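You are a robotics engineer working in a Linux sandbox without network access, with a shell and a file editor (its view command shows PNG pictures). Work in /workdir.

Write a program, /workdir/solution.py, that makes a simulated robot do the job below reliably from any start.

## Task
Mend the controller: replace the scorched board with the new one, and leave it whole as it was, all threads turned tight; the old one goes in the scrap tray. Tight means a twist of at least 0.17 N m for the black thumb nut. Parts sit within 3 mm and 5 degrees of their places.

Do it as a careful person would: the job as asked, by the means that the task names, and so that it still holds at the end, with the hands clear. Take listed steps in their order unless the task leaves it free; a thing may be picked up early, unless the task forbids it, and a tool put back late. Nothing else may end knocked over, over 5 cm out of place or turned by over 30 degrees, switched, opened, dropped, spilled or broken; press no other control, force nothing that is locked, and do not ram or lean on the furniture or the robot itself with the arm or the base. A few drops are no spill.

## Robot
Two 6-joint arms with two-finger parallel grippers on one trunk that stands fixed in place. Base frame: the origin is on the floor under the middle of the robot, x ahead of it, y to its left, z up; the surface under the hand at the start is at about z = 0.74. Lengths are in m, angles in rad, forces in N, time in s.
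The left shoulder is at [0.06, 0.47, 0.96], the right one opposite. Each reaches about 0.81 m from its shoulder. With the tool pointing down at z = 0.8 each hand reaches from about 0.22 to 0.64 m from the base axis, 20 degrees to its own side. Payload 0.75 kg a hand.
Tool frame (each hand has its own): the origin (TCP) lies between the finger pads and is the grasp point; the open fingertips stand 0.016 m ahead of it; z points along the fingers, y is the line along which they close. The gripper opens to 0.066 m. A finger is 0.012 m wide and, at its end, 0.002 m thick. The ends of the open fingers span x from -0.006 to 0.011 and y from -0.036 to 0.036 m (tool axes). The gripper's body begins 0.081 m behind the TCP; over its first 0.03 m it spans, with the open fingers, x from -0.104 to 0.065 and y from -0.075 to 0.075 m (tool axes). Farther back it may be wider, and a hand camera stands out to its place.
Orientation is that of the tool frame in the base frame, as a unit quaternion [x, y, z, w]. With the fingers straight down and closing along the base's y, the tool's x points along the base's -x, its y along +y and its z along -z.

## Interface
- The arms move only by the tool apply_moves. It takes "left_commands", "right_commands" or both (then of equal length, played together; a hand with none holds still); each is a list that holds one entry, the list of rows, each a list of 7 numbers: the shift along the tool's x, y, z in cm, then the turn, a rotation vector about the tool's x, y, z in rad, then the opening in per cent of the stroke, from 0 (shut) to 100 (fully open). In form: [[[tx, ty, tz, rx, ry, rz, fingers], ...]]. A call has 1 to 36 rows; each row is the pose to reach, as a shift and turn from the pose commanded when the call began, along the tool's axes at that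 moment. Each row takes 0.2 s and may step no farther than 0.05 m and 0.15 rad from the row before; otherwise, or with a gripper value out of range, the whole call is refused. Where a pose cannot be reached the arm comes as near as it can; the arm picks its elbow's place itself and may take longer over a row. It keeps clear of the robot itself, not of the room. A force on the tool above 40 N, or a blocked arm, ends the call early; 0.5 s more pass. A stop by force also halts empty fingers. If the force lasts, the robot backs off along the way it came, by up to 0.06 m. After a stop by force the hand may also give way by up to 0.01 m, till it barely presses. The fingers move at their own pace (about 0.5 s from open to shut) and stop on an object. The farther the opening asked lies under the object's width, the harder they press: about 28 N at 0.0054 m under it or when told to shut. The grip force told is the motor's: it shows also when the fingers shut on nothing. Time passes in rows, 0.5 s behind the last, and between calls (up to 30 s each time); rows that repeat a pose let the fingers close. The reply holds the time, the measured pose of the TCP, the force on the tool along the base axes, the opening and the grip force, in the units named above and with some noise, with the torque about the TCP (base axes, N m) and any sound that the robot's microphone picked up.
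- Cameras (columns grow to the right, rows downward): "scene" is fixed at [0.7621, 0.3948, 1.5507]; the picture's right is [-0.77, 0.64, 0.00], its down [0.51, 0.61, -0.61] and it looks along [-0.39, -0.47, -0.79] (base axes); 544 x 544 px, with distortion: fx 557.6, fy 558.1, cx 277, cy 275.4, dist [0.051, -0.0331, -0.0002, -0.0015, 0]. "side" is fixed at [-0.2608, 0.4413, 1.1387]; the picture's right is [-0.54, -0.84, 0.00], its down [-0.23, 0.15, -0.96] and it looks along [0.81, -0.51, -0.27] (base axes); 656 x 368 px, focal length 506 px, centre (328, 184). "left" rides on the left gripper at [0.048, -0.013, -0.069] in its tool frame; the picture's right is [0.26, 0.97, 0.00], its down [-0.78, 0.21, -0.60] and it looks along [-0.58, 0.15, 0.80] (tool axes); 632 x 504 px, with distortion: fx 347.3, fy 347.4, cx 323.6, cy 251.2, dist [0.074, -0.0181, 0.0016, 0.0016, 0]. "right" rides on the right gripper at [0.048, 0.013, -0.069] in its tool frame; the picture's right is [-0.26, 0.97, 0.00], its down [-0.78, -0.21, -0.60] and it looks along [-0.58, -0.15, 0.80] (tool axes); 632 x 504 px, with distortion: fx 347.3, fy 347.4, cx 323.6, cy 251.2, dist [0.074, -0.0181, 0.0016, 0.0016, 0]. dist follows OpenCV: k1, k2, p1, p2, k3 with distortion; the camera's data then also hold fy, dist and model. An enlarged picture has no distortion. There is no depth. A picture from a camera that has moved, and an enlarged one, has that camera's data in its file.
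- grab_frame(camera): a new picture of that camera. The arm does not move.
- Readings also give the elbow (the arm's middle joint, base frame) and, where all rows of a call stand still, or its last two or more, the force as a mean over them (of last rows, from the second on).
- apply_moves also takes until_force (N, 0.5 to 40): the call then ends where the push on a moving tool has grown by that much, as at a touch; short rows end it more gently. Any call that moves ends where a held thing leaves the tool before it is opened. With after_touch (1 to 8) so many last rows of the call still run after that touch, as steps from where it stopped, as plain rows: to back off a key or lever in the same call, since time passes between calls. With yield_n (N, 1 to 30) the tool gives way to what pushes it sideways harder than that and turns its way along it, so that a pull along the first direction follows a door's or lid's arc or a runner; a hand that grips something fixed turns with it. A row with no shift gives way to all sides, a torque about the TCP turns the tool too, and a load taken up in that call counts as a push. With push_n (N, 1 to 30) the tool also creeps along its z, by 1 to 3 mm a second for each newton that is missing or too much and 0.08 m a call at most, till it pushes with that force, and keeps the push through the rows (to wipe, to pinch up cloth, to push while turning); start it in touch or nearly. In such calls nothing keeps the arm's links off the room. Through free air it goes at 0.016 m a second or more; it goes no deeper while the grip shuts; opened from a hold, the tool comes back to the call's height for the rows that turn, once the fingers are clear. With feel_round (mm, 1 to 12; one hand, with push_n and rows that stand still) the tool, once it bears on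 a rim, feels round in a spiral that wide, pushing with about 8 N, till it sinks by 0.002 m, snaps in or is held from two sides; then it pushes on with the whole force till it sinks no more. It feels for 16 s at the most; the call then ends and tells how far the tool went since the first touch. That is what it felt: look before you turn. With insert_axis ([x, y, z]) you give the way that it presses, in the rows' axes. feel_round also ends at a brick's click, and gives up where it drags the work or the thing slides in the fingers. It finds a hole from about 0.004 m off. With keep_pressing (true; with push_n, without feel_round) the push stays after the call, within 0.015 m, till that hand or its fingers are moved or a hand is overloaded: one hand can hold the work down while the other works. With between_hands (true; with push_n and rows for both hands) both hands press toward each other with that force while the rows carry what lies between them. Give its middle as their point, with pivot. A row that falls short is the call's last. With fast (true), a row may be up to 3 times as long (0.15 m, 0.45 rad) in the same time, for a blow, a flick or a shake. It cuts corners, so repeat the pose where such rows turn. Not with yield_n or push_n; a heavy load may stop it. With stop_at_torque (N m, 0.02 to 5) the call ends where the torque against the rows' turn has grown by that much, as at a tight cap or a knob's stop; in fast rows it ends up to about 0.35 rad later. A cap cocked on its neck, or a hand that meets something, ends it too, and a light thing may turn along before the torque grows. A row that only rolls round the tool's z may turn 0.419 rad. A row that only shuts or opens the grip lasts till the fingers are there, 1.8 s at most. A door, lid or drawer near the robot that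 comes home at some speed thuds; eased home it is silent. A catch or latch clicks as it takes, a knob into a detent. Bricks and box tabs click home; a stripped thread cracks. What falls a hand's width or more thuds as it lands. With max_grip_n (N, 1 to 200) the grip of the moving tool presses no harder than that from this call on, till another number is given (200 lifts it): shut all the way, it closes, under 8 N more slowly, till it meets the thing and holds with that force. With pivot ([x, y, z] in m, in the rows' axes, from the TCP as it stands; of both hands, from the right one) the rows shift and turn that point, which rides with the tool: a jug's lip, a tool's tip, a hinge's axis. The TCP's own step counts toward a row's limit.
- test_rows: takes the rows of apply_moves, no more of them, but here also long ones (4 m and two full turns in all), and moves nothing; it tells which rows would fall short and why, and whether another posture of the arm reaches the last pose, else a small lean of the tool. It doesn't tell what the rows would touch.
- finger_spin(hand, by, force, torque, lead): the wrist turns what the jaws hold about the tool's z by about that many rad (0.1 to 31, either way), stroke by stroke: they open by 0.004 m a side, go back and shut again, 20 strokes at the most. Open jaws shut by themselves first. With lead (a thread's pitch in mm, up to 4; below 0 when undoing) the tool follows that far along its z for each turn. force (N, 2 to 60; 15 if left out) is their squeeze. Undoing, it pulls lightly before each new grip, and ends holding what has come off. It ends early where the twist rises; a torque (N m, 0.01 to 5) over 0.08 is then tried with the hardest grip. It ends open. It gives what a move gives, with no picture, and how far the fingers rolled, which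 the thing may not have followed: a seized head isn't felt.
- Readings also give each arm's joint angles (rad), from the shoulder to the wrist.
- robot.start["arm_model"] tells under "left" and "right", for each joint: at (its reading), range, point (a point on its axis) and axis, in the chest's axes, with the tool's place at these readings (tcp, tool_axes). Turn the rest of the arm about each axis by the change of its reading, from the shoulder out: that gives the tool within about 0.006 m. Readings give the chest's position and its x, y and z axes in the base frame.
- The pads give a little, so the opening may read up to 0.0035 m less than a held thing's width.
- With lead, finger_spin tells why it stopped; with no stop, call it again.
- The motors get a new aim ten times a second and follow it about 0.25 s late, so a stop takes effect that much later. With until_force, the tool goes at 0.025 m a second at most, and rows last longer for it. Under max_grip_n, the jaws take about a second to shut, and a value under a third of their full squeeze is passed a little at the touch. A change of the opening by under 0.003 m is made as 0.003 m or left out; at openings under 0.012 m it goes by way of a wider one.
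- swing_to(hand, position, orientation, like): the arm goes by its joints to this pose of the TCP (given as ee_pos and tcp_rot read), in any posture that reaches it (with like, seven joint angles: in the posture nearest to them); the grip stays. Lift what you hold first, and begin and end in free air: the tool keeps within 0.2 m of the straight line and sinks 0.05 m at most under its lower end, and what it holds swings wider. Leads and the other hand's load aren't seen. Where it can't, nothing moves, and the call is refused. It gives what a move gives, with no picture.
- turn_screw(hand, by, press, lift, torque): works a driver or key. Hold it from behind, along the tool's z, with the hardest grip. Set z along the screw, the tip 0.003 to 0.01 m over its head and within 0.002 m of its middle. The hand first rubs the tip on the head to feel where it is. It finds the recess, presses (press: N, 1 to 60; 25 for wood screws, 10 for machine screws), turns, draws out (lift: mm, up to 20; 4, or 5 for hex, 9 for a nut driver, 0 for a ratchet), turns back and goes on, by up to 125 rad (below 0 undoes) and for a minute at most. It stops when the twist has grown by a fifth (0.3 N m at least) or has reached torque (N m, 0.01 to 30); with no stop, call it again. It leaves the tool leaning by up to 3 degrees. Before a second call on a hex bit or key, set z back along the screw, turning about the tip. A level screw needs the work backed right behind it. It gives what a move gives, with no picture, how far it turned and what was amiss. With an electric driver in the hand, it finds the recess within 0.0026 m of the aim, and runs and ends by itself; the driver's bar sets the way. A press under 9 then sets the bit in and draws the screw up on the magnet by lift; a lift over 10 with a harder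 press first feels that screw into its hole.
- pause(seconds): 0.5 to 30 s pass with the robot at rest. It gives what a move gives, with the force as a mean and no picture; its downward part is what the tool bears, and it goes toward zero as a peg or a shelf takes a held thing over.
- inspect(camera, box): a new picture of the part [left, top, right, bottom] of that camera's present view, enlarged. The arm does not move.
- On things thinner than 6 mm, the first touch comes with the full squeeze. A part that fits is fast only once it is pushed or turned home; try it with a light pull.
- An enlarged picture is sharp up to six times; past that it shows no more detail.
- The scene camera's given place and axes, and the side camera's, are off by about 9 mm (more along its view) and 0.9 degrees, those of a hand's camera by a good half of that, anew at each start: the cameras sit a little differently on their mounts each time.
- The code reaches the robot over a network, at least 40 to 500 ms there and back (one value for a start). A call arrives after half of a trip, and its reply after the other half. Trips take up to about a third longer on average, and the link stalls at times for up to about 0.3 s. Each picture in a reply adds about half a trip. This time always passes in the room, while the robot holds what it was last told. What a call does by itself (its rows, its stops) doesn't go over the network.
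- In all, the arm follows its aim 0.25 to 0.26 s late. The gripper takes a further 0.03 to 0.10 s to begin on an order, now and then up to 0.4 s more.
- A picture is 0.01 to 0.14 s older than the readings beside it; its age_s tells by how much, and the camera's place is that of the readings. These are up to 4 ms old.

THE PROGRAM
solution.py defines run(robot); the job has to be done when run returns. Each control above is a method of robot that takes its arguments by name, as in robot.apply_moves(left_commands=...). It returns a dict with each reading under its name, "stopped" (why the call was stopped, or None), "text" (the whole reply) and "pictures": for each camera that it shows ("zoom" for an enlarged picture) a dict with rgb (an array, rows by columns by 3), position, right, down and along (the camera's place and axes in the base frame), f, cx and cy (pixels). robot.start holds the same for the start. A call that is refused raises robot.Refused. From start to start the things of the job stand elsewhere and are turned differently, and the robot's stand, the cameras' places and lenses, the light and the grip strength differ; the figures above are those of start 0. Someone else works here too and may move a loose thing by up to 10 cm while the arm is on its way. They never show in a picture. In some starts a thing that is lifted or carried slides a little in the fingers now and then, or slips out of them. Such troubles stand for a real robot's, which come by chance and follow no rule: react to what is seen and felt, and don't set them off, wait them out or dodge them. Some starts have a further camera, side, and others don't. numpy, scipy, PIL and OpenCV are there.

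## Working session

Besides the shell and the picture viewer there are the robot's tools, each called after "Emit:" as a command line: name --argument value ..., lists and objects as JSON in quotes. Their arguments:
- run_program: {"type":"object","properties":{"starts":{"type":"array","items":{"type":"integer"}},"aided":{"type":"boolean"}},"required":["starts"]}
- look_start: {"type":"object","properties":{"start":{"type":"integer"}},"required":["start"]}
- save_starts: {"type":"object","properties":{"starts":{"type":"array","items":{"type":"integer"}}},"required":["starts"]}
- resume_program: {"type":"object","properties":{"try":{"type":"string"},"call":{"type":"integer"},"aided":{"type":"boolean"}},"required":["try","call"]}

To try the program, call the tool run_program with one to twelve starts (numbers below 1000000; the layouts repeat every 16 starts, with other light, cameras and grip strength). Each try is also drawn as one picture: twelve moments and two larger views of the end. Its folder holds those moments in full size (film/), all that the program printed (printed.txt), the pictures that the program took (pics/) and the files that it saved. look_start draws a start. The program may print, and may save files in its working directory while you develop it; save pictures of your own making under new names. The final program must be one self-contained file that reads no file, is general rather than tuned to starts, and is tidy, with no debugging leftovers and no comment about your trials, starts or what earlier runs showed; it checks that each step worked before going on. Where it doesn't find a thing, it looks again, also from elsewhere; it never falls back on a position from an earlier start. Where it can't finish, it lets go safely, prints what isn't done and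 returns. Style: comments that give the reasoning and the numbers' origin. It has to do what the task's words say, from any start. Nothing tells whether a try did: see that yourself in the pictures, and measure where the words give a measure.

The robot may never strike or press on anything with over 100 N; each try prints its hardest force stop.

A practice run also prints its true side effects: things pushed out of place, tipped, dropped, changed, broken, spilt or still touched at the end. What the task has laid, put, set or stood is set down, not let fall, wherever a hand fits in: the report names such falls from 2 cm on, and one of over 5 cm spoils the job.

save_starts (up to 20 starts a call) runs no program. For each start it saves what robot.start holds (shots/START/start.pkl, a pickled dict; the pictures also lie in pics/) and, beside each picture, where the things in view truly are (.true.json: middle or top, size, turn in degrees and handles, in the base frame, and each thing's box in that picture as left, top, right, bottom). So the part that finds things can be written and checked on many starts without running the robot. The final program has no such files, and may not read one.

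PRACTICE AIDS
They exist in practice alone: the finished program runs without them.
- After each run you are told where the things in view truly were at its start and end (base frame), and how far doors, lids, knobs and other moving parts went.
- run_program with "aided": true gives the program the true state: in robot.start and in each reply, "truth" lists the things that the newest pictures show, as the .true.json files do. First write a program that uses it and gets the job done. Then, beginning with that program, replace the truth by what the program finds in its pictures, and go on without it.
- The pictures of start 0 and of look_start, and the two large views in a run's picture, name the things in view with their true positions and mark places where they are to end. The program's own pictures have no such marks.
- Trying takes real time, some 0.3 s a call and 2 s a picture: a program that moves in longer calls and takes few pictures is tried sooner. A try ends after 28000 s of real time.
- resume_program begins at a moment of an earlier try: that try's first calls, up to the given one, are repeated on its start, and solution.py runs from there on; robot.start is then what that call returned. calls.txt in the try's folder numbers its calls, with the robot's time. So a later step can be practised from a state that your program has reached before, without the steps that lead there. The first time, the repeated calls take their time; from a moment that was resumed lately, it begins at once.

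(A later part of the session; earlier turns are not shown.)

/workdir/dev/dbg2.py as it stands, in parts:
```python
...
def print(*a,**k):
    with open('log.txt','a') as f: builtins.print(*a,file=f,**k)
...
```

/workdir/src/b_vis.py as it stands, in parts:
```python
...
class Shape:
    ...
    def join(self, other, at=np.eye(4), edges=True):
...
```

Emit:
run_program --starts '[104,105,106,107,108,109,110,111,112,113,114,115]'

```text
start 104: the program ran to its end; ended at 1021 s after 519 calls; force stops 0; side effects: none; picture: runs/047_start104/film.png
truly, at the start (base frame, m): controller base middle [0.304, -0.069, 0.78], turned -102.0 degrees; fan hood middle [0.304, -0.069, 0.791], turned -102.0 degrees; board middle [0.427, -0.151, 0.773], turned -113.0 degrees; black thumb nut middle [0.317, -0.008, 0.821], turned -102.0 degrees; black thumb nut middle [0.29, -0.131, 0.821], turned -102.0 degrees; scrap top [0.492, 0.115, 0.744], turned 155.0 degrees; scrap tray middle [0.492, 0.115, 0.754], turned 155.0 degrees; card rest middle [0.429, -0.148, 0.751], turned -113.0 degrees; controller leaflet middle [0.743, -0.027, 0.873], turned -85.0 degrees
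truly, at the end (base frame, m): controller base middle [0.302, -0.068, 0.78], turned -102.0 degrees; fan hood middle [0.303, -0.069, 0.791], turned -102.0 degrees; board middle [0.295, -0.1, 0.781], turned -102.0 degrees; black thumb nut middle [0.316, -0.007, 0.821], turned -110.0 degrees; black thumb nut middle [0.289, -0.13, 0.821], turned -109.0 degrees; scorched board middle [0.494, 0.11, 0.75], turned -177.0 degrees; scrap top [0.492, 0.115, 0.744], turned 155.0 degrees; card rest middle [0.428, -0.148, 0.751], turned -113.0 degrees; scrap tray middle [0.492, 0.115, 0.754], turned 155.0 degrees

start 105: the program ran to its end; ended at 1281 s after 615 calls; force stops 0; side effects: none; picture: runs/047_start105/film.png
truly, at the start (base frame, m): controller base middle [0.476, -0.145, 0.78], turned -61.0 degrees; fan hood middle [0.476, -0.145, 0.791], turned -61.0 degrees; board middle [0.347, -0.276, 0.773], turned -65.0 degrees; black thumb nut middle [0.446, -0.09, 0.821], turned -61.0 degrees; black thumb nut middle [0.507, -0.201, 0.821], turned -61.0 degrees; scrap top [0.445, 0.13, 0.744], turned -90.0 degrees; scrap tray middle [0.445, 0.13, 0.754], turned -90.0 degrees; card rest middle [0.345, -0.273, 0.751], turned -65.0 degrees; controller leaflet middle [0.71, -0.12, 0.873], turned -97.0 degrees
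truly, at the end (base frame, m): controller base middle [0.484, -0.128, 0.78], turned -61.0 degrees; fan hood middle [0.484, -0.129, 0.791], turned -61.0 degrees; board middle [0.5, -0.157, 0.781], turned -60.0 degrees; black thumb nut middle [0.453, -0.073, 0.821], turned -34.0 degrees; black thumb nut middle [0.515, -0.183, 0.821], turned -99.0 degrees; scorched board middle [0.448, 0.125, 0.75], turned 90.0 degrees; scrap top [0.445, 0.13, 0.744], turned -90.0 degrees; card rest middle [0.346, -0.273, 0.751], turned -65.0 degrees; label middle [0.443, 0.5, 0.815], turned -90.0 degrees; label feeder middle [0.476, 0.5, 0.777], turned -90.0 degrees; scrap tray middle [0.445, 0.13, 0.754], turned -90.0 degrees; mailer right inner wall middle [0.357, 0.653, 0.741], turned to 0.0 degrees (shut 90.0, open 0.0); mailer right wall top middle [0.357, 0.693, 0.741], turned to 0.0 degrees (shut 90.0, open 0.0)
truly, parts that move: mailer right inner wall turns from 90 (shut) to 0 (open) degrees: 0 at the start, 0 to 0 on the way, 0 at the end; mailer right wall top turns from 90 (shut) to 0 (open) degrees: 0 at the start, 0 to 0 on the way, 0 at the end

start 106: the program ran to its end; ended at 1103 s after 520 calls; force stops 0; side effects: none; picture: runs/047_start106/film.png
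truly, at the start (base frame, m): controller base middle [0.476, 0.092, 0.78], turned -54.0 degrees; fan hood middle [0.476, 0.092, 0.791], turned -54.0 degrees; board middle [0.406, -0.124, 0.773], turned -52.0 degrees; black thumb nut middle [0.439, 0.143, 0.821], turned -54.0 degrees; black thumb nut middle [0.513, 0.041, 0.821], turned -54.0 degrees; scrap top [0.495, 0.28, 0.744], turned -90.0 degrees; card rest middle [0.403, -0.121, 0.751], turned -52.0 degrees; scrap tray middle [0.495, 0.28, 0.754], turned -90.0 degrees; controller leaflet middle [0.683, 0.0, 0.873], turned -92.0 degrees; label middle [0.493, 0.65, 0.815], turned -90.0 degrees
truly, at the end (base frame, m): controller base middle [0.476, 0.093, 0.78], turned -53.0 degrees; fan hood middle [0.477, 0.093, 0.791], turned -53.0 degrees; board middle [0.496, 0.066, 0.781], turned -53.0 degrees; black thumb nut middle [0.439, 0.143, 0.821], turned -59.0 degrees; black thumb nut middle [0.514, 0.042, 0.821], turned -60.0 degrees; scorched board middle [0.497, 0.273, 0.75], turned 94.0 degrees; scrap top [0.495, 0.28, 0.744], turned -90.0 degrees; scrap tray middle [0.495, 0.28, 0.754], turned -90.0 degrees; card rest middle [0.402, -0.123, 0.751], turned -52.0 degrees; label middle [0.493, 0.65, 0.815], turned -90.0 degrees; label feeder middle [0.526, 0.65, 0.777], turned -90.0 degrees

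start 107: the program ran to its end; ended at 930 s after 455 calls; force stops 0; side effects: none; picture: runs/047_start107/film.png
truly, at the start (base frame, m): controller base middle [0.46, -0.128, 0.78], turned -104.0 degrees; fan hood middle [0.46, -0.128, 0.791], turned -104.0 degrees; board middle [0.555, -0.301, 0.773], turned -78.0 degrees; black thumb nut middle [0.476, -0.067, 0.821], turned -104.0 degrees; black thumb nut middle [0.445, -0.189, 0.821], turned -104.0 degrees; scrap top [0.495, 0.13, 0.744], turned -90.0 degrees; scrap tray middle [0.495, 0.13, 0.754], turned -90.0 degrees; card rest middle [0.554, -0.298, 0.751], turned -78.0 degrees; controller leaflet middle [0.715, -0.034, 0.873], turned -89.0 degrees
truly, at the end (base frame, m): controller base middle [0.468, -0.121, 0.78], turned -104.0 degrees; fan hood middle [0.469, -0.121, 0.791], turned -104.0 degrees; board middle [0.46, -0.152, 0.781], turned -104.0 degrees; black thumb nut middle [0.484, -0.059, 0.821], turned -112.0 degrees; black thumb nut middle [0.453, -0.182, 0.821], turned -76.0 degrees; scorched board middle [0.499, 0.124, 0.75], turned 91.0 degrees; scrap top [0.495, 0.13, 0.744], turned -90.0 degrees; card rest middle [0.555, -0.297, 0.751], turned -78.0 degrees; scrap tray middle [0.495, 0.13, 0.754], turned -90.0 degrees; mailer right inner wall middle [0.407, 0.653, 0.741], turned to 0.0 degrees (shut 90.0, open 0.0); mailer right wall top middle [0.407, 0.693, 0.741], turned to 0.0 degrees (shut 90.0, open 0.0)
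truly, parts that move: mailer right inner wall turns from 90 (shut) to 0 (open) degrees: 0 at the start, 0 to 0 on the way, 0 at the end; mailer right wall top turns from 90 (shut) to 0 (open) degrees: 0 at the start, 0 to 0 on the way, 0 at the end

start 108: the program ran to its end; ended at 959 s after 485 calls; force stops 0; side effects: none; picture: runs/047_start108/film.png
truly, at the start (base frame, m): controller base middle [0.45, -0.169, 0.78], turned -75.0 degrees; fan hood middle [0.45, -0.169, 0.791], turned -75.0 degrees; board middle [0.314, -0.336, 0.773], turned -106.0 degrees; black thumb nut middle [0.433, -0.108, 0.821], turned -75.0 degrees; black thumb nut middle [0.467, -0.229, 0.821], turned -75.0 degrees; scrap top [0.445, 0.13, 0.744], turned -90.0 degrees; scrap tray middle [0.445, 0.13, 0.754], turned -90.0 degrees; card rest middle [0.315, -0.333, 0.751], turned -106.0 degrees; controller leaflet middle [0.645, -0.186, 0.873], turned -99.0 degrees
truly, at the end (base frame, m): controller base middle [0.462, -0.163, 0.78], turned -75.0 degrees; fan hood middle [0.462, -0.163, 0.791], turned -75.0 degrees; board middle [0.47, -0.194, 0.781], turned -75.0 degrees; black thumb nut middle [0.445, -0.102, 0.821], turned -49.0 degrees; black thumb nut middle [0.478, -0.223, 0.821], turned -50.0 degrees; scorched board middle [0.45, 0.123, 0.75], turned 92.0 degrees; scrap top [0.445, 0.13, 0.744], turned -90.0 degrees; card rest middle [0.315, -0.333, 0.751], turned -106.0 degrees; label middle [0.443, 0.5, 0.815], turned -90.0 degrees; label feeder middle [0.476, 0.5, 0.777], turned -90.0 degrees; scrap tray middle [0.445, 0.13, 0.754], turned -90.0 degrees; controller leaflet middle [0.645, -0.186, 0.873], turned -99.0 degrees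; mailer right inner wall middle [0.357, 0.653, 0.741], turned to 0.0 degrees (shut 90.0, open 0.0)
truly, parts that move: mailer right inner wall turns from 90 (shut) to 0 (open) degrees: 0 at the start, 0 to 0 on the way, 0 at the end

start 109: the program ran to its end; ended at 1127 s after 524 calls; force stops 0; side effects: none; picture: runs/047_start109/film.png
truly, at the start (base frame, m): controller base middle [0.325, -0.208, 0.78], turned -88.0 degrees; fan hood middle [0.325, -0.208, 0.791], turned -88.0 degrees; board middle [0.422, -0.299, 0.773], turned -120.0 degrees; black thumb nut middle [0.323, -0.145, 0.821], turned -88.0 degrees; black thumb nut middle [0.327, -0.271, 0.821], turned -88.0 degrees; scrap top [0.491, 0.013, 0.744], turned 62.0 degrees; label middle [0.443, 0.5, 0.815], turned -90.0 degrees; label feeder middle [0.476, 0.5, 0.777], turned -90.0 degrees; mailer right inner wall middle [0.357, 0.653, 0.741], turned to 0.0 degrees (shut 90.0, open 0.0); mailer right wall top middle [0.357, 0.693, 0.741], turned to 0.0 degrees (shut 90.0, open 0.0); card rest middle [0.424, -0.296, 0.751], turned -120.0 degrees; mailer right outer wall middle [0.357, 0.734, 0.741], turned to -0.0 degrees (shut 90.0, open 0.0); mailer right back ear middle [0.46, 0.745, 0.741], turned to 0.0 degrees (shut 90.0, open 0.0); mailer right front ear middle [0.255, 0.745, 0.741], turned to -0.0 degrees (shut 90.0, open 0.0); mailer right lid wing middle [0.564, 0.754, 0.741], turned to 0.0 degrees (shut 90.0, open 0.0)
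truly, at the end (base frame, m): controller base middle [0.336, -0.213, 0.78], turned -88.0 degrees; fan hood middle [0.336, -0.213, 0.791], turned -88.0 degrees; board middle [0.337, -0.246, 0.781], turned -88.0 degrees; black thumb nut middle [0.335, -0.15, 0.821], turned -76.0 degrees; black thumb nut middle [0.338, -0.276, 0.821], turned -72.0 degrees; scorched board middle [0.498, 0.01, 0.75], turned 121.0 degrees; scrap top [0.491, 0.013, 0.744], turned 62.0 degrees; card rest middle [0.424, -0.296, 0.751], turned -120.0 degrees; label middle [0.443, 0.5, 0.815], turned -90.0 degrees; label feeder middle [0.476, 0.5, 0.777], turned -90.0 degrees; mailer right inner wall middle [0.357, 0.653, 0.741], turned to 0.0 degrees (shut 90.0, open 0.0); mailer right wall top middle [0.357, 0.693, 0.741], turned to 0.0 degrees (shut 90.0, open 0.0)
truly, parts that move: mailer right inner wall turns from 90 (shut) to 0 (open) degrees: 0 at the start, 0 to 0 on the way, 0 at the end; mailer right wall top turns from 90 (shut) to 0 (open) degrees: 0 at the start, 0 to 0 on the way, 0 at the end; mailer right outer wall turns from 90 (shut) to 0 (open) degrees: -0 at the start, -0 to -0 on the way, -0 at the end; mailer right back ear turns from 90 (shut) to 0 (open) degrees: 0 at the start, 0 to 0 on the way, 0 at the end; mailer right front ear turns from 90 (shut) to 0 (open) degrees: -0 at the start, -0 to -0 on the way, -0 at the end; mailer right lid wing turns from 90 (shut) to 0 (open) degrees: 0 at the start, 0 to 0 on the way, 0 at the end

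start 110: the program ran to its end; ended at 920 s after 482 calls; force stops 0; side effects: none; picture: runs/047_start110/film.png
truly, at the start (base frame, m): controller base middle [0.37, -0.142, 0.78], turned -141.0 degrees; fan hood middle [0.37, -0.142, 0.791], turned -141.0 degrees; board middle [0.454, -0.296, 0.773], turned -109.0 degrees; black thumb nut middle [0.419, -0.102, 0.821], turned -141.0 degrees; black thumb nut middle [0.322, -0.182, 0.821], turned -141.0 degrees; scrap top [0.481, 0.041, 0.744], turned 78.0 degrees; scrap tray middle [0.481, 0.041, 0.754], turned 78.0 degrees; card rest middle [0.455, -0.292, 0.751], turned -109.0 degrees
truly, at the end (base frame, m): controller base middle [0.384, -0.132, 0.78], turned -140.0 degrees; fan hood middle [0.383, -0.132, 0.791], turned -140.0 degrees; board middle [0.358, -0.152, 0.781], turned -140.0 degrees; black thumb nut middle [0.432, -0.091, 0.821], turned -136.0 degrees; black thumb nut middle [0.335, -0.172, 0.821], turned -128.0 degrees; scorched board middle [0.49, 0.026, 0.75], turned 109.0 degrees; scrap top [0.481, 0.041, 0.744], turned 78.0 degrees; card rest middle [0.455, -0.292, 0.751], turned -109.0 degrees; label middle [0.443, 0.55, 0.815], turned -90.0 degrees; label feeder middle [0.476, 0.55, 0.777], turned -90.0 degrees; scrap tray middle [0.481, 0.041, 0.754], turned 78.0 degrees

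start 111: the program ran to its end; ended at 964 s after 480 calls; force stops 0; side effects: none; picture: runs/047_start111/film.png
truly, at the start (base frame, m): controller base middle [0.488, -0.179, 0.78], turned -92.0 degrees; fan hood middle [0.488, -0.179, 0.791], turned -92.0 degrees; board middle [0.327, -0.198, 0.773], turned -69.0 degrees; black thumb nut middle [0.49, -0.116, 0.821], turned -92.0 degrees; black thumb nut middle [0.486, -0.242, 0.821], turned -92.0 degrees; scrap top [0.348, 0.037, 0.744], turned -163.0 degrees; scrap tray middle [0.348, 0.037, 0.754], turned -163.0 degrees; card rest middle [0.326, -0.194, 0.751], turned -69.0 degrees; controller leaflet middle [0.646, 0.049, 0.873], turned -87.0 degrees
truly, at the end (base frame, m): controller base middle [0.498, -0.174, 0.78], turned -93.0 degrees; fan hood middle [0.498, -0.174, 0.791], turned -92.0 degrees; board middle [0.499, -0.143, 0.781], turned -93.0 degrees; board middle [0.498, -0.175, 0.781], turned -93.0 degrees; board middle [0.496, -0.207, 0.781], turned -92.0 degrees; black thumb nut middle [0.501, -0.111, 0.821], turned -65.0 degrees; black thumb nut middle [0.495, -0.237, 0.821], turned -59.0 degrees; scorched board middle [0.351, 0.035, 0.75], turned -163.0 degrees; scrap top [0.348, 0.037, 0.744], turned -163.0 degrees; card rest middle [0.325, -0.195, 0.751], turned -69.0 degrees; label middle [0.393, 0.6, 0.815], turned -90.0 degrees; label feeder middle [0.426, 0.6, 0.777], turned -90.0 degrees; scrap tray middle [0.348, 0.037, 0.754], turned -163.0 degrees

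start 112: the program ran to its end; ended at 1175 s after 511 calls; force stops 0; side effects: none; picture: runs/047_start112/film.png
truly, at the start (base frame, m): controller base middle [0.443, -0.081, 0.78], turned -23.0 degrees; fan hood middle [0.443, -0.081, 0.791], turned -23.0 degrees; board middle [0.493, -0.226, 0.773], turned -54.0 degrees; black thumb nut middle [0.385, -0.056, 0.821], turned -23.0 degrees; black thumb nut middle [0.501, -0.106, 0.821], turned -23.0 degrees; scrap top [0.445, 0.23, 0.744], turned -90.0 degrees; card rest middle [0.49, -0.223, 0.751], turned -54.0 degrees; scrap tray middle [0.445, 0.23, 0.754], turned -90.0 degrees
truly, at the end (base frame, m): controller base middle [0.439, -0.078, 0.78], turned -22.0 degrees; fan hood middle [0.44, -0.077, 0.791], turned -22.0 degrees; board middle [0.469, -0.09, 0.781], turned -23.0 degrees; black thumb nut middle [0.381, -0.053, 0.821], turned -23.0 degrees; black thumb nut middle [0.497, -0.102, 0.821], turned -5.0 degrees; scorched board middle [0.447, 0.233, 0.75], turned -99.0 degrees; scrap top [0.445, 0.23, 0.744], turned -90.0 degrees; scrap tray middle [0.445, 0.23, 0.754], turned -90.0 degrees; card rest middle [0.49, -0.223, 0.751], turned -54.0 degrees; label middle [0.443, 0.6, 0.815], turned -90.0 degrees; label feeder middle [0.476, 0.6, 0.777], turned -90.0 degrees

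start 113: the program ran to its end; ended at 1002 s after 537 calls; force stops 0; side effects: none; picture: runs/047_start113/film.png
truly, at the start (base frame, m): controller base middle [0.309, -0.042, 0.78], turned -54.0 degrees; fan hood middle [0.309, -0.042, 0.791], turned -54.0 degrees; board middle [0.463, -0.153, 0.773], turned -77.0 degrees; black thumb nut middle [0.272, 0.01, 0.821], turned -54.0 degrees; black thumb nut middle [0.345, -0.093, 0.821], turned -54.0 degrees; scrap top [0.445, 0.23, 0.744], turned -90.0 degrees; scrap tray middle [0.445, 0.23, 0.754], turned -90.0 degrees; card rest middle [0.462, -0.149, 0.751], turned -77.0 degrees; controller leaflet middle [0.685, -0.122, 0.873], turned -72.0 degrees
truly, at the end (base frame, m): controller base middle [0.305, -0.042, 0.78], turned -55.0 degrees; fan hood middle [0.306, -0.042, 0.791], turned -55.0 degrees; board middle [0.324, -0.069, 0.781], turned -55.0 degrees; black thumb nut middle [0.269, 0.01, 0.821], turned -63.0 degrees; black thumb nut middle [0.342, -0.093, 0.821], turned -60.0 degrees; scorched board middle [0.448, 0.232, 0.75], turned -92.0 degrees; scrap top [0.445, 0.23, 0.744], turned -90.0 degrees; scrap tray middle [0.445, 0.23, 0.754], turned -90.0 degrees; label middle [0.443, 0.6, 0.815], turned -90.0 degrees; card rest middle [0.461, -0.15, 0.751], turned -77.0 degrees; label feeder middle [0.476, 0.6, 0.777], turned -90.0 degrees

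start 114: the program ran to its end; ended at 1000 s after 544 calls; force stops 0; side effects: none; picture: runs/047_start114/film.png
truly, at the start (base frame, m): controller base middle [0.412, -0.073, 0.78], turned -60.0 degrees; fan hood middle [0.412, -0.073, 0.791], turned -60.0 degrees; board middle [0.254, -0.2, 0.773], turned -95.0 degrees; black thumb nut middle [0.381, -0.019, 0.821], turned -60.0 degrees; black thumb nut middle [0.444, -0.128, 0.821], turned -60.0 degrees; scrap top [0.395, 0.23, 0.744], turned -90.0 degrees; scrap tray middle [0.395, 0.23, 0.754], turned -90.0 degrees; card rest middle [0.254, -0.197, 0.751], turned -95.0 degrees
truly, at the end (base frame, m): controller base middle [0.41, -0.076, 0.78], turned -60.0 degrees; fan hood middle [0.41, -0.077, 0.791], turned -60.0 degrees; board middle [0.427, -0.105, 0.781], turned -60.0 degrees; black thumb nut middle [0.379, -0.022, 0.821], turned -40.0 degrees; black thumb nut middle [0.442, -0.131, 0.821], turned 51.0 degrees; scorched board middle [0.4, 0.223, 0.75], turned 92.0 degrees; scrap top [0.395, 0.23, 0.744], turned -90.0 degrees; scrap tray middle [0.395, 0.23, 0.754], turned -90.0 degrees; card rest middle [0.255, -0.196, 0.751], turned -95.0 degrees; label middle [0.393, 0.6, 0.815], turned -90.0 degrees; label feeder middle [0.426, 0.6, 0.777], turned -90.0 degrees

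start 115: the program ran to its end; ended at 1053 s after 521 calls; force stops 0; side effects: none; picture: runs/047_start115/film.png
truly, at the start (base frame, m): controller base middle [0.405, -0.107, 0.78], turned -152.0 degrees; fan hood middle [0.405, -0.107, 0.791], turned -152.0 degrees; board middle [0.393, -0.283, 0.773], turned -110.0 degrees; black thumb nut middle [0.46, -0.078, 0.821], turned -152.0 degrees; black thumb nut middle [0.349, -0.137, 0.821], turned -152.0 degrees; scrap top [0.445, 0.18, 0.744], turned -90.0 degrees; scrap tray middle [0.445, 0.18, 0.754], turned -90.0 degrees; card rest middle [0.394, -0.28, 0.751], turned -110.0 degrees; controller leaflet middle [0.67, -0.116, 0.873], turned -74.0 degrees
truly, at the end (base frame, m): controller base middle [0.411, -0.105, 0.78], turned -153.0 degrees; fan hood middle [0.41, -0.106, 0.791], turned -153.0 degrees; board middle [0.381, -0.12, 0.781], turned -153.0 degrees; black thumb nut middle [0.467, -0.077, 0.821], turned 174.0 degrees; black thumb nut middle [0.354, -0.134, 0.821], turned 164.0 degrees; scorched board middle [0.447, 0.167, 0.75], turned 90.0 degrees; scrap top [0.445, 0.18, 0.744], turned -90.0 degrees; card rest middle [0.394, -0.279, 0.751], turned -110.0 degrees; label middle [0.443, 0.55, 0.815], turned -90.0 degrees; scrap tray middle [0.445, 0.18, 0.754], turned -90.0 degrees; label feeder middle [0.476, 0.55, 0.777], turned -90.0 degrees; mailer right inner wall middle [0.357, 0.703, 0.741], turned to 0.0 degrees (shut 90.0, open 0.0)
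truly, parts that move: mailer right inner wall turns from 90 (shut) to 0 (open) degrees: 0 at the start, 0 to 0 on the way, 0 at the end
```

```bash
cd /workdir; dev/sum2 12
```

```text
## runs/047_start104/ === end 13 call 519 t 1020.9
189:  take right hood 0 0 [463.1 -301.2 -29.7;206:  take right left nut 0 0 [310.3 -214.4 -0.0;260:  take right right nut 0 0 [295.8 -301.8 0.2;
## runs/047_start105/ === end 13 call 615 t 1280.8
206:  take right hood 0 0 [491.9 -377.8 -30.3;223:  take right left nut 0 0 [267.1 -93.7 29.2;297:  take right right nut 0 0 [311.5 -165.5 29.8;
## runs/047_start106/ === end 13 call 520 t 1103.0
190:  take right hood 0 0 [446.7 -212.8 740.0 | -0.0 -0.0 -150.1;207:  take right left nut 0 0 [295.7 -169.6 0.1;259:  take right right nut 0 0 [521.6 -318.0 -0.2;
## runs/047_start107/ === end 13 call 455 t 930.4
186:  take right hood 0 0 [403.9 -380.9 740.0 | -0.0 -0.0 -149.9;203:  take right left nut 0 0 [475.7 -95.5 0.3;249:  take right right nut 0 0 [432.6 -198.9 0.1;
## runs/047_start108/ === end 13 call 485 t 959.3
198:  take right hood 0 0 [444.9 -394.9 -90.0;215:  take right left nut 0 0 [249.2 -123.7 0.3;267:  take right right nut 0 0 [282.3 -214.4 -0.1;
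## runs/047_start109/ === end 13 call 524 t 1126.7
193:Trying again, since the hood isn't where it was.;199:  located hood 0 [451.9 -400.2 740.0 | -0.0 -0.0 -122.6];206:  take right hood 0 0 [452.0 -400.9 740.0 | -0.0 -0.0 -122.4;223:  take right left nut 0 0 [444.5 -136.1 0.5;275:  take right right nut 0 0 [310.1 -243.2 0.6;
## runs/047_start110/ === end 13 call 482 t 920.1
193:  take right hood 0 0 [342.7 -389.0 740.0 | -0.0 -0.0 -179.9;210:  take right left nut 0 0 [312.7 -239.3 0.0;256:  take right right nut 0 0 [415.5 -101.3 179.8;
## runs/047_start111/ === end 13 call 480 t 963.6
185:  take right hood 0 0 [342.9 -348.2 0.2;202:  take right left nut 0 0 [508.1 -271.6 0.3;254:  take right right nut 0 0 [494.1 -346.9 -0.0;
## runs/047_start112/ === end 13 call 511 t 1175.0
197:  take right hood 0 0 [492.0 -364.3 0.5;214:  take right left nut 0 0 [475.9 -78.5 0.1;272:  take right right nut 0 0 [339.6 -228.1 0.2;
## runs/047_start113/ === end 13 call 537 t 1002.0
200:  take right hood 0 0 [444.4 -275.8 179.6;217:  take right left nut 0 0 [294.0 -214.2 0.4;271:  take right right nut 0 0 [416.4 -34.0 179.8;
## runs/047_start114/ === end 13 call 544 t 999.8
190:  take right hood 0 0 [354.8 -363.1 0.1;207:  take right left nut 0 0 [251.0 -78.5 0.2;271:  take right right nut 0 0 [355.8 -230.6 -0.0;
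## runs/047_start115/ === end 13 call 521 t 1052.5
189:Trying again, since the hood isn't where it was.;195:  located hood 0 [388.2 -112.7 -88.9];202:  take right hood 0 0 [388.0 -113.0 -88.8;219:  take right left nut 0 0 [298.4 -243.5 0.3;299:  take right right nut 0 0 [286.8 -332.1 0.9;
```

Emit:
run_program --starts '[116,117,118,119,120,121,122,123,124,125,126,127]'

```text
start 116: the program ran to its end; ended at 1006 s after 554 calls; force stops 0; side effects: none; picture: runs/048_start116/film.png
truly, at the start (base frame, m): controller base middle [0.443, 0.057, 0.78], turned -93.0 degrees; fan hood middle [0.443, 0.057, 0.791], turned -93.0 degrees; board middle [0.467, -0.112, 0.773], turned -110.0 degrees; black thumb nut middle [0.446, 0.12, 0.821], turned -93.0 degrees; black thumb nut middle [0.441, -0.006, 0.821], turned -93.0 degrees; scrap top [0.495, 0.28, 0.744], turned -90.0 degrees; card rest middle [0.468, -0.109, 0.751], turned -110.0 degrees; scrap tray middle [0.495, 0.28, 0.754], turned -90.0 degrees; controller leaflet middle [0.631, -0.095, 0.873], turned -88.0 degrees
truly, at the end (base frame, m): controller base middle [0.441, 0.054, 0.78], turned -92.0 degrees; fan hood middle [0.442, 0.054, 0.791], turned -92.0 degrees; board middle [0.44, 0.022, 0.781], turned -92.0 degrees; black thumb nut middle [0.444, 0.117, 0.821], turned -99.0 degrees; black thumb nut middle [0.438, -0.009, 0.821], turned 135.0 degrees; scorched board middle [0.499, 0.276, 0.75], turned 97.0 degrees; scrap top [0.495, 0.28, 0.744], turned -90.0 degrees; scrap tray middle [0.495, 0.28, 0.754], turned -90.0 degrees; card rest middle [0.468, -0.108, 0.751], turned -110.0 degrees; label middle [0.493, 0.65, 0.815], turned -90.0 degrees; controller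 leaflet middle [0.631, -0.095, 0.873], turned -88.0 degrees; label feeder middle [0.526, 0.65, 0.777], turned -90.0 degrees

start 117: the program ran to its end; ended at 1067 s after 541 calls; force stops 0; side effects: none; picture: runs/048_start117/film.png
truly, at the start (base frame, m): controller base middle [0.311, -0.047, 0.78], turned -66.0 degrees; fan hood middle [0.311, -0.047, 0.791], turned -66.0 degrees; board middle [0.425, -0.197, 0.773], turned -97.0 degrees; black thumb nut middle [0.285, 0.011, 0.821], turned -66.0 degrees; black thumb nut middle [0.336, -0.105, 0.821], turned -66.0 degrees; scrap top [0.395, 0.23, 0.744], turned -90.0 degrees; scrap tray middle [0.395, 0.23, 0.754], turned -90.0 degrees; controller leaflet middle [0.635, 0.075, 0.873], turned -105.0 degrees; card rest middle [0.425, -0.194, 0.751], turned -97.0 degrees
truly, at the end (base frame, m): controller base middle [0.31, -0.043, 0.78], turned -67.0 degrees; fan hood middle [0.31, -0.043, 0.791], turned -67.0 degrees; board middle [0.323, -0.073, 0.781], turned -67.0 degrees; black thumb nut middle [0.285, 0.015, 0.821], turned -36.0 degrees; black thumb nut middle [0.335, -0.101, 0.821], turned -56.0 degrees; scorched board middle [0.398, 0.236, 0.75], turned -91.0 degrees; scrap top [0.395, 0.23, 0.744], turned -90.0 degrees; scrap tray middle [0.395, 0.23, 0.754], turned -90.0 degrees; card rest middle [0.425, -0.194, 0.751], turned -97.0 degrees; label middle [0.393, 0.6, 0.815], turned -90.0 degrees; label feeder middle [0.426, 0.6, 0.777], turned -90.0 degrees

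start 118: the program ran to its end; ended at 983 s after 481 calls; force stops 0; side effects: none; picture: runs/048_start118/film.png
truly, at the start (base frame, m): controller base middle [0.316, -0.054, 0.78], turned -70.0 degrees; fan hood middle [0.316, -0.054, 0.791], turned -70.0 degrees; board middle [0.504, -0.277, 0.773], turned -94.0 degrees; black thumb nut middle [0.295, 0.005, 0.821], turned -70.0 degrees; black thumb nut middle [0.337, -0.114, 0.821], turned -70.0 degrees; scrap top [0.472, 0.049, 0.744], turned 87.0 degrees; scrap tray middle [0.472, 0.049, 0.754], turned 87.0 degrees; card rest middle [0.504, -0.273, 0.751], turned -94.0 degrees; controller leaflet middle [0.73, -0.002, 0.873], turned -74.0 degrees
truly, at the end (base frame, m): controller base middle [0.317, -0.064, 0.78], turned -71.0 degrees; fan hood middle [0.316, -0.065, 0.791], turned -71.0 degrees; board middle [0.327, -0.096, 0.781], turned -71.0 degrees; black thumb nut middle [0.296, -0.005, 0.821], turned -21.0 degrees; black thumb nut middle [0.337, -0.124, 0.821], turned -39.0 degrees; scorched board middle [0.475, 0.046, 0.75], turned 87.0 degrees; scrap top [0.472, 0.049, 0.744], turned 87.0 degrees; label middle [0.443, 0.55, 0.815], turned -90.0 degrees; card rest middle [0.505, -0.274, 0.751], turned -94.0 degrees; label feeder middle [0.476, 0.55, 0.777], turned -90.0 degrees; scrap tray middle [0.472, 0.049, 0.754], turned 87.0 degrees; mailer right inner wall middle [0.357, 0.703, 0.741], turned to 0.0 degrees (shut 90.0, open 0.0)
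truly, parts that move: mailer right inner wall turns from 90 (shut) to 0 (open) degrees: 0 at the start, 0 to 0 on the way, 0 at the end

start 119: the program ran to its end; ended at 1214 s after 572 calls; force stops 0; side effects: none; picture: runs/048_start119/film.png
truly, at the start (base frame, m): controller base middle [0.422, 0.056, 0.78], turned -95.0 degrees; fan hood middle [0.422, 0.056, 0.791], turned -95.0 degrees; board middle [0.555, -0.112, 0.773], turned -73.0 degrees; black thumb nut middle [0.428, 0.119, 0.821], turned -95.0 degrees; black thumb nut middle [0.417, -0.006, 0.821], turned -95.0 degrees; scrap top [0.545, 0.33, 0.744], turned -90.0 degrees; card rest middle [0.553, -0.109, 0.751], turned -73.0 degrees; scrap tray middle [0.545, 0.33, 0.754], turned -90.0 degrees
truly, at the end (base frame, m): controller base middle [0.423, 0.055, 0.78], turned -95.0 degrees; fan hood middle [0.423, 0.055, 0.791], turned -95.0 degrees; board middle [0.42, 0.023, 0.781], turned -95.0 degrees; black thumb nut middle [0.428, 0.118, 0.821], turned -10.0 degrees; black thumb nut middle [0.418, -0.007, 0.821], turned -11.0 degrees; scorched board middle [0.548, 0.328, 0.75], turned 90.0 degrees; scrap top [0.545, 0.33, 0.744], turned -90.0 degrees; scrap tray middle [0.545, 0.33, 0.754], turned -90.0 degrees; card rest middle [0.552, -0.11, 0.751], turned -73.0 degrees

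start 120: the program ran to its end; ended at 1009 s after 469 calls; force stops 0; side effects: none; picture: runs/048_start120/film.png
truly, at the start (base frame, m): controller base middle [0.304, -0.069, 0.78], turned -102.0 degrees; fan hood middle [0.304, -0.069, 0.791], turned -102.0 degrees; board middle [0.427, -0.151, 0.773], turned -113.0 degrees; black thumb nut middle [0.317, -0.008, 0.821], turned -102.0 degrees; black thumb nut middle [0.29, -0.131, 0.821], turned -102.0 degrees; scrap top [0.492, 0.115, 0.744], turned 155.0 degrees; card rest middle [0.429, -0.148, 0.751], turned -113.0 degrees; scrap tray middle [0.492, 0.115, 0.754], turned 155.0 degrees
truly, at the end (base frame, m): controller base middle [0.304, -0.073, 0.78], turned -103.0 degrees; fan hood middle [0.304, -0.073, 0.791], turned -103.0 degrees; board middle [0.297, -0.105, 0.781], turned -103.0 degrees; black thumb nut middle [0.318, -0.011, 0.821], turned -107.0 degrees; black thumb nut middle [0.29, -0.134, 0.821], turned -110.0 degrees; scorched board middle [0.502, 0.113, 0.75], turned -176.0 degrees; scrap top [0.492, 0.115, 0.744], turned 155.0 degrees; card rest middle [0.429, -0.148, 0.751], turned -113.0 degrees; label middle [0.443, 0.6, 0.815], turned -90.0 degrees; label feeder middle [0.476, 0.6, 0.777], turned -90.0 degrees; scrap tray middle [0.492, 0.115, 0.754], turned 155.0 degrees

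start 121: the program ran to its end; ended at 1017 s after 554 calls; force stops 0; side effects: none; picture: runs/048_start121/film.png
truly, at the start (base frame, m): controller base middle [0.476, -0.145, 0.78], turned -61.0 degrees; fan hood middle [0.476, -0.145, 0.791], turned -61.0 degrees; board middle [0.347, -0.276, 0.773], turned -65.0 degrees; black thumb nut middle [0.446, -0.09, 0.821], turned -61.0 degrees; black thumb nut middle [0.507, -0.2, 0.821], turned -61.0 degrees; scrap top [0.445, 0.13, 0.744], turned -90.0 degrees; scrap tray middle [0.445, 0.13, 0.754], turned -90.0 degrees; card rest middle [0.345, -0.273, 0.751], turned -65.0 degrees; controller leaflet middle [0.711, -0.12, 0.873], turned -97.0 degrees
truly, at the end (base frame, m): controller base middle [0.481, -0.136, 0.78], turned -60.0 degrees; fan hood middle [0.481, -0.136, 0.791], turned -60.0 degrees; board middle [0.497, -0.165, 0.781], turned -60.0 degrees; black thumb nut middle [0.45, -0.081, 0.821], turned -34.0 degrees; black thumb nut middle [0.512, -0.191, 0.821], turned -14.0 degrees; scorched board middle [0.449, 0.125, 0.75], turned 92.0 degrees; scrap top [0.445, 0.13, 0.744], turned -90.0 degrees; card rest middle [0.345, -0.273, 0.751], turned -65.0 degrees; label middle [0.443, 0.5, 0.815], turned -90.0 degrees; label feeder middle [0.476, 0.5, 0.777], turned -90.0 degrees; scrap tray middle [0.445, 0.13, 0.754], turned -90.0 degrees; mailer right inner wall middle [0.357, 0.653, 0.741], turned to 0.0 degrees (shut 90.0, open 0.0); mailer right wall top middle [0.357, 0.693, 0.741], turned to 0.0 degrees (shut 90.0, open 0.0)
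truly, parts that move: mailer right inner wall turns from 90 (shut) to 0 (open) degrees: 0 at the start, 0 to 0 on the way, 0 at the end; mailer right wall top turns from 90 (shut) to 0 (open) degrees: 0 at the start, 0 to 0 on the way, 0 at the end

start 122: the program ran to its end; ended at 1217 s after 542 calls; force stops 0; side effects: none; picture: runs/048_start122/film.png
truly, at the start (base frame, m): controller base middle [0.476, 0.092, 0.78], turned -54.0 degrees; fan hood middle [0.476, 0.092, 0.791], turned -54.0 degrees; board middle [0.406, -0.124, 0.773], turned -52.0 degrees; black thumb nut middle [0.439, 0.143, 0.821], turned -54.0 degrees; black thumb nut middle [0.513, 0.041, 0.821], turned -54.0 degrees; scrap top [0.495, 0.28, 0.744], turned -90.0 degrees; card rest middle [0.403, -0.121, 0.751], turned -52.0 degrees; controller leaflet middle [0.683, 0.0, 0.873], turned -92.0 degrees; scrap tray middle [0.495, 0.28, 0.754], turned -90.0 degrees
truly, at the end (base frame, m): controller base middle [0.477, 0.091, 0.78], turned -53.0 degrees; fan hood middle [0.477, 0.091, 0.791], turned -53.0 degrees; board middle [0.497, 0.065, 0.781], turned -53.0 degrees; black thumb nut middle [0.439, 0.142, 0.821], turned -147.0 degrees; black thumb nut middle [0.514, 0.04, 0.821], turned -89.0 degrees; scorched board middle [0.499, 0.273, 0.75], turned 92.0 degrees; scrap top [0.495, 0.28, 0.744], turned -90.0 degrees; scrap tray middle [0.495, 0.28, 0.754], turned -90.0 degrees; card rest middle [0.403, -0.121, 0.751], turned -52.0 degrees; label middle [0.493, 0.65, 0.815], turned -90.0 degrees; label feeder middle [0.526, 0.65, 0.777], turned -90.0 degrees

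start 123: the program ran to its end; ended at 1100 s after 500 calls; force stops 0; side effects: none; picture: runs/048_start123/film.png
truly, at the start (base frame, m): controller base middle [0.46, -0.128, 0.78], turned -104.0 degrees; fan hood middle [0.46, -0.128, 0.791], turned -104.0 degrees; board middle [0.555, -0.301, 0.773], turned -78.0 degrees; black thumb nut middle [0.476, -0.067, 0.821], turned -104.0 degrees; black thumb nut middle [0.445, -0.189, 0.821], turned -104.0 degrees; scrap top [0.495, 0.13, 0.744], turned -90.0 degrees; scrap tray middle [0.495, 0.13, 0.754], turned -90.0 degrees; card rest middle [0.554, -0.298, 0.751], turned -78.0 degrees; controller leaflet middle [0.715, -0.034, 0.873], turned -89.0 degrees
truly, at the end (base frame, m): controller base middle [0.464, -0.123, 0.78], turned -104.0 degrees; fan hood middle [0.464, -0.124, 0.791], turned -104.0 degrees; board middle [0.456, -0.155, 0.781], turned -103.0 degrees; black thumb nut middle [0.479, -0.062, 0.821], turned -109.0 degrees; black thumb nut middle [0.449, -0.185, 0.821], turned -81.0 degrees; scorched board middle [0.5, 0.115, 0.75], turned 91.0 degrees; scrap top [0.495, 0.13, 0.744], turned -90.0 degrees; label middle [0.493, 0.5, 0.815], turned -90.0 degrees; label feeder middle [0.526, 0.5, 0.777], turned -90.0 degrees; card rest middle [0.554, -0.298, 0.751], turned -78.0 degrees; scrap tray middle [0.495, 0.13, 0.754], turned -90.0 degrees; mailer right inner wall middle [0.407, 0.653, 0.741], turned to 0.0 degrees (shut 90.0, open 0.0); mailer right wall top middle [0.407, 0.693, 0.741], turned to 0.0 degrees (shut 90.0, open 0.0)
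truly, parts that move: mailer right inner wall turns from 90 (shut) to 0 (open) degrees: 0 at the start, 0 to 0 on the way, 0 at the end; mailer right wall top turns from 90 (shut) to 0 (open) degrees: 0 at the start, 0 to 0 on the way, 0 at the end

start 124: the program ran to its end; ended at 1149 s after 544 calls; force stops 0; side effects: none; picture: runs/048_start124/film.png
truly, at the start (base frame, m): controller base middle [0.45, -0.169, 0.78], turned -74.0 degrees; fan hood middle [0.45, -0.169, 0.791], turned -74.0 degrees; board middle [0.314, -0.336, 0.773], turned -106.0 degrees; black thumb nut middle [0.433, -0.108, 0.821], turned -74.0 degrees; black thumb nut middle [0.467, -0.229, 0.821], turned -74.0 degrees; scrap top [0.445, 0.13, 0.744], turned -90.0 degrees; card rest middle [0.315, -0.332, 0.751], turned -106.0 degrees; scrap tray middle [0.445, 0.13, 0.754], turned -90.0 degrees; controller leaflet middle [0.645, -0.186, 0.873], turned -99.0 degrees
truly, at the end (base frame, m): controller base middle [0.466, -0.16, 0.78], turned -75.0 degrees; fan hood middle [0.466, -0.16, 0.791], turned -75.0 degrees; board middle [0.474, -0.192, 0.781], turned -75.0 degrees; black thumb nut middle [0.45, -0.099, 0.821], turned -119.0 degrees; black thumb nut middle [0.482, -0.221, 0.821], turned -83.0 degrees; scorched board middle [0.45, 0.124, 0.75], turned 92.0 degrees; scrap top [0.445, 0.13, 0.744], turned -90.0 degrees; card rest middle [0.313, -0.332, 0.751], turned -106.0 degrees; label middle [0.443, 0.5, 0.815], turned -90.0 degrees; label feeder middle [0.476, 0.5, 0.777], turned -90.0 degrees; scrap tray middle [0.445, 0.13, 0.754], turned -90.0 degrees; controller leaflet middle [0.645, -0.186, 0.873], turned -99.0 degrees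; mailer right inner wall middle [0.357, 0.653, 0.741], turned to 0.0 degrees (shut 90.0, open 0.0); mailer right wall top middle [0.357, 0.693, 0.741], turned to 0.0 degrees (shut 90.0, open 0.0)
truly, parts that move: mailer right inner wall turns from 90 (shut) to 0 (open) degrees: 0 at the start, 0 to 0 on the way, 0 at the end; mailer right wall top turns from 90 (shut) to 0 (open) degrees: 0 at the start, 0 to 0 on the way, 0 at the end

start 125: the program ran to its end; ended at 900 s after 461 calls; force stops 0; side effects: none; picture: runs/048_start125/film.png
truly, at the start (base frame, m): controller base middle [0.325, -0.208, 0.78], turned -88.0 degrees; fan hood middle [0.325, -0.208, 0.791], turned -88.0 degrees; board middle [0.422, -0.299, 0.773], turned -120.0 degrees; black thumb nut middle [0.323, -0.145, 0.821], turned -88.0 degrees; black thumb nut middle [0.327, -0.271, 0.821], turned -88.0 degrees; scrap top [0.491, 0.013, 0.744], turned 62.0 degrees; scrap tray middle [0.491, 0.013, 0.754], turned 62.0 degrees; card rest middle [0.424, -0.296, 0.751], turned -120.0 degrees
truly, at the end (base frame, m): controller base middle [0.339, -0.204, 0.78], turned -89.0 degrees; fan hood middle [0.339, -0.204, 0.791], turned -89.0 degrees; board middle [0.34, -0.237, 0.781], turned -89.0 degrees; black thumb nut middle [0.337, -0.141, 0.821], turned -94.0 degrees; black thumb nut middle [0.34, -0.267, 0.821], turned -64.0 degrees; scorched board middle [0.498, 0.005, 0.75], turned 122.0 degrees; scrap top [0.491, 0.013, 0.744], turned 62.0 degrees; card rest middle [0.424, -0.296, 0.751], turned -120.0 degrees; label feeder middle [0.476, 0.5, 0.777], turned -90.0 degrees
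truly, parts that move: mailer right inner wall turns from 90 (shut) to 0 (open) degrees: 0 at the start, 0 to 0 on the way, 0 at the end; mailer right wall top turns from 90 (shut) to 0 (open) degrees: 0 at the start, 0 to 0 on the way, 0 at the end

start 126: the program ran to its end; ended at 907 s after 477 calls; force stops 0; side effects: none; picture: runs/048_start126/film.png
truly, at the start (base frame, m): controller base middle [0.37, -0.142, 0.78], turned -141.0 degrees; fan hood middle [0.37, -0.142, 0.791], turned -141.0 degrees; board middle [0.453, -0.296, 0.773], turned -109.0 degrees; black thumb nut middle [0.419, -0.102, 0.821], turned -141.0 degrees; black thumb nut middle [0.322, -0.182, 0.821], turned -141.0 degrees; scrap top [0.481, 0.041, 0.744], turned 78.0 degrees; scrap tray middle [0.481, 0.041, 0.754], turned 78.0 degrees; card rest middle [0.455, -0.293, 0.751], turned -109.0 degrees; controller leaflet middle [0.712, -0.074, 0.873], turned -86.0 degrees
truly, at the end (base frame, m): controller base middle [0.378, -0.135, 0.78], turned -140.0 degrees; fan hood middle [0.378, -0.136, 0.791], turned -140.0 degrees; board middle [0.353, -0.156, 0.781], turned -141.0 degrees; black thumb nut middle [0.427, -0.095, 0.821], turned -117.0 degrees; black thumb nut middle [0.329, -0.175, 0.821], turned -132.0 degrees; scorched board middle [0.486, 0.04, 0.75], turned 115.0 degrees; scrap top [0.481, 0.041, 0.744], turned 78.0 degrees; card rest middle [0.455, -0.293, 0.751], turned -109.0 degrees; label middle [0.443, 0.55, 0.815], turned -90.0 degrees; label feeder middle [0.476, 0.55, 0.777], turned -90.0 degrees; scrap tray middle [0.481, 0.041, 0.754], turned 78.0 degrees; mailer right inner wall middle [0.357, 0.703, 0.741], turned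 to 0.0 degrees (shut 90.0, open 0.0)
truly, parts that move: mailer right inner wall turns from 90 (shut) to 0 (open) degrees: 0 at the start, 0 to 0 on the way, 0 at the end

start 127: the program ran to its end; ended at 964 s after 527 calls; force stops 0; side effects: none; picture: runs/048_start127/film.png
truly, at the start (base frame, m): controller base middle [0.488, -0.179, 0.78], turned -92.0 degrees; fan hood middle [0.488, -0.179, 0.791], turned -92.0 degrees; board middle [0.327, -0.198, 0.773], turned -69.0 degrees; black thumb nut middle [0.49, -0.116, 0.821], turned -92.0 degrees; black thumb nut middle [0.486, -0.242, 0.821], turned -92.0 degrees; scrap top [0.348, 0.037, 0.744], turned -163.0 degrees; scrap tray middle [0.348, 0.037, 0.754], turned -163.0 degrees; card rest middle [0.326, -0.194, 0.751], turned -69.0 degrees; controller leaflet middle [0.646, 0.049, 0.873], turned -87.0 degrees
truly, at the end (base frame, m): controller base middle [0.498, -0.184, 0.78], turned -93.0 degrees; fan hood middle [0.497, -0.185, 0.791], turned -93.0 degrees; board middle [0.499, -0.153, 0.781], turned -93.0 degrees; board middle [0.498, -0.185, 0.781], turned -93.0 degrees; board middle [0.496, -0.217, 0.781], turned -93.0 degrees; black thumb nut middle [0.501, -0.121, 0.821], turned -36.0 degrees; black thumb nut middle [0.495, -0.247, 0.821], turned -70.0 degrees; scorched board middle [0.351, 0.035, 0.75], turned -164.0 degrees; scrap top [0.348, 0.037, 0.744], turned -163.0 degrees; card rest middle [0.326, -0.195, 0.751], turned -69.0 degrees; label middle [0.393, 0.6, 0.815], turned -90.0 degrees; label feeder middle [0.426, 0.6, 0.777], turned -90.0 degrees; scrap tray middle [0.348, 0.037, 0.754], turned -163.0 degrees
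```

```bash
cd /workdir; dev/sum 12 120
```

```text
## runs/048_start116/ === end 13 call 554 t 1005.5
## runs/048_start117/ === end 13 call 541 t 1067.1
## runs/048_start118/ === end 13 call 481 t 982.9
## runs/048_start119/ === end 13 call 572 t 1213.5
209:  STOP 319 stopped in row 7 (right hand): the held thing left the tool; the commanded pose is now the measured one
210:  HEARD 319 ['heard: thud']
211:Trying again, since the right hand was stopped in row 7 (right hand): the held thing left the tool; the commanded po
212:DROP left nut [340.0 -198.9 844.0 | 0.1 0.1 -0.4]
## runs/048_start120/ === end 13 call 469 t 1008.5
## runs/048_start121/ === end 13 call 554 t 1017.4
## runs/048_start122/ === end 13 call 542 t 1217.2
## runs/048_start123/ === end 13 call 500 t 1100.2
## runs/048_start124/ === end 13 call 544 t 1148.9
## runs/048_start125/ === end 13 call 461 t 899.7
## runs/048_start126/ === end 13 call 477 t 906.8
## runs/048_start127/ === end 13 call 527 t 963.7
```

```bash
cd /workdir; for d in runs/0[2-4]*; do [ -f $d/log.txt ] || continue; python3 - $d <<'EOF'
import sys,re
d=sys.argv[1];step='?';forced=False;out=[]
for l in open(d+'/log.txt',errors='ignore'):
    if l.startswith('=== '): step=' '.join(l.split()[1:3])
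    if 'FORCED' in l: forced=True
    if l.startswith('DROP') or 'left the tool' in l and 'STOP' in l:
        if l.startswith('DROP'):
            if not forced: out.append(step+':'+l[5:].split('|')[0].strip())
            forced=False
        else: out.append(step+':stop')
if out: print(d[5:],'; '.join(out))
EOF
done; ls runs | cut -c1-3 | uniq -c | awk '$1>3{printf "%s:%s ",$2,$1}'
```

```text
032_start49 step 10:stop
032_start52 step 5:stop
033_start49 step 11:stop; step 12:stop
033_start51 step 3:stop; step 3:left nut [290.0 -30.9 842.5
033_start53 step 11:stop
033_start54 step 11:stop; step 11:left nut [306.6 -1.4 823.7
033_start56 step 11:stop; step 12:stop; step 12:right nut [299.1 -123.8 820.4
033_start57 step 11:stop; step 11:left nut [257.0 -25.3 832.8
033_start60 step 11:stop; step 11:left nut [324.6 1.3 832.0
033_start61 step 11:stop; step 12:stop; step 12:right nut [273.8 -147.0 824.4
033_start62 step 11:stop; step 12:stop; step 12:right nut [350.5 -110.4 824.4
033_start63 step 11:stop; step 11:left nut [402.4 -57.8 821.1
035_start53 step 11:stop; step 11:left nut [289.1 -21.2 959.2
035_start59 step 10:stop; step 10:hood [403.4 -379.5 759.5
037_start64 step 2:stop; step 2:left nut [457.3 -64.0 749.1
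037_start70 step 9:stop; step 9:hood [301.5 -179.3 838.5
039_start76 step 12:stop; step 12:controller [388.1 -102.9 759.2
039_start79 step 2:stop; step 2:left nut [504.0 -275.6 752.9
039_start80 step 4:stop; step 4:hood [384.1 -152.3 846.6
039_start89 step 3:stop; step 3:right nut [416.5 -129.1 841.3
039_start90 step 12:stop; step 12:controller [387.7 44.9 757.1
043_start80 step 4:stop; step 4:hood [473.5 -346.2 816.3
044_start3 extra hood:stop; extra hood:hood [430.4 -78.4 755.5
044_start4 step 4:stop; step 4:hood [355.8 -288.7 754.3; extra left:stop; extra left:left nut [455.6 -289.1 755.5
044_start5 step 4:stop; step 4:hood [312.8 -39.2 812.1
048_start119 step 10:stop; step 10:left nut [340.0 -198.9 844.0
020:10 032:8 033:12 035:4 037:12 039:12 044:6 045:6 047:12 048:12 
```

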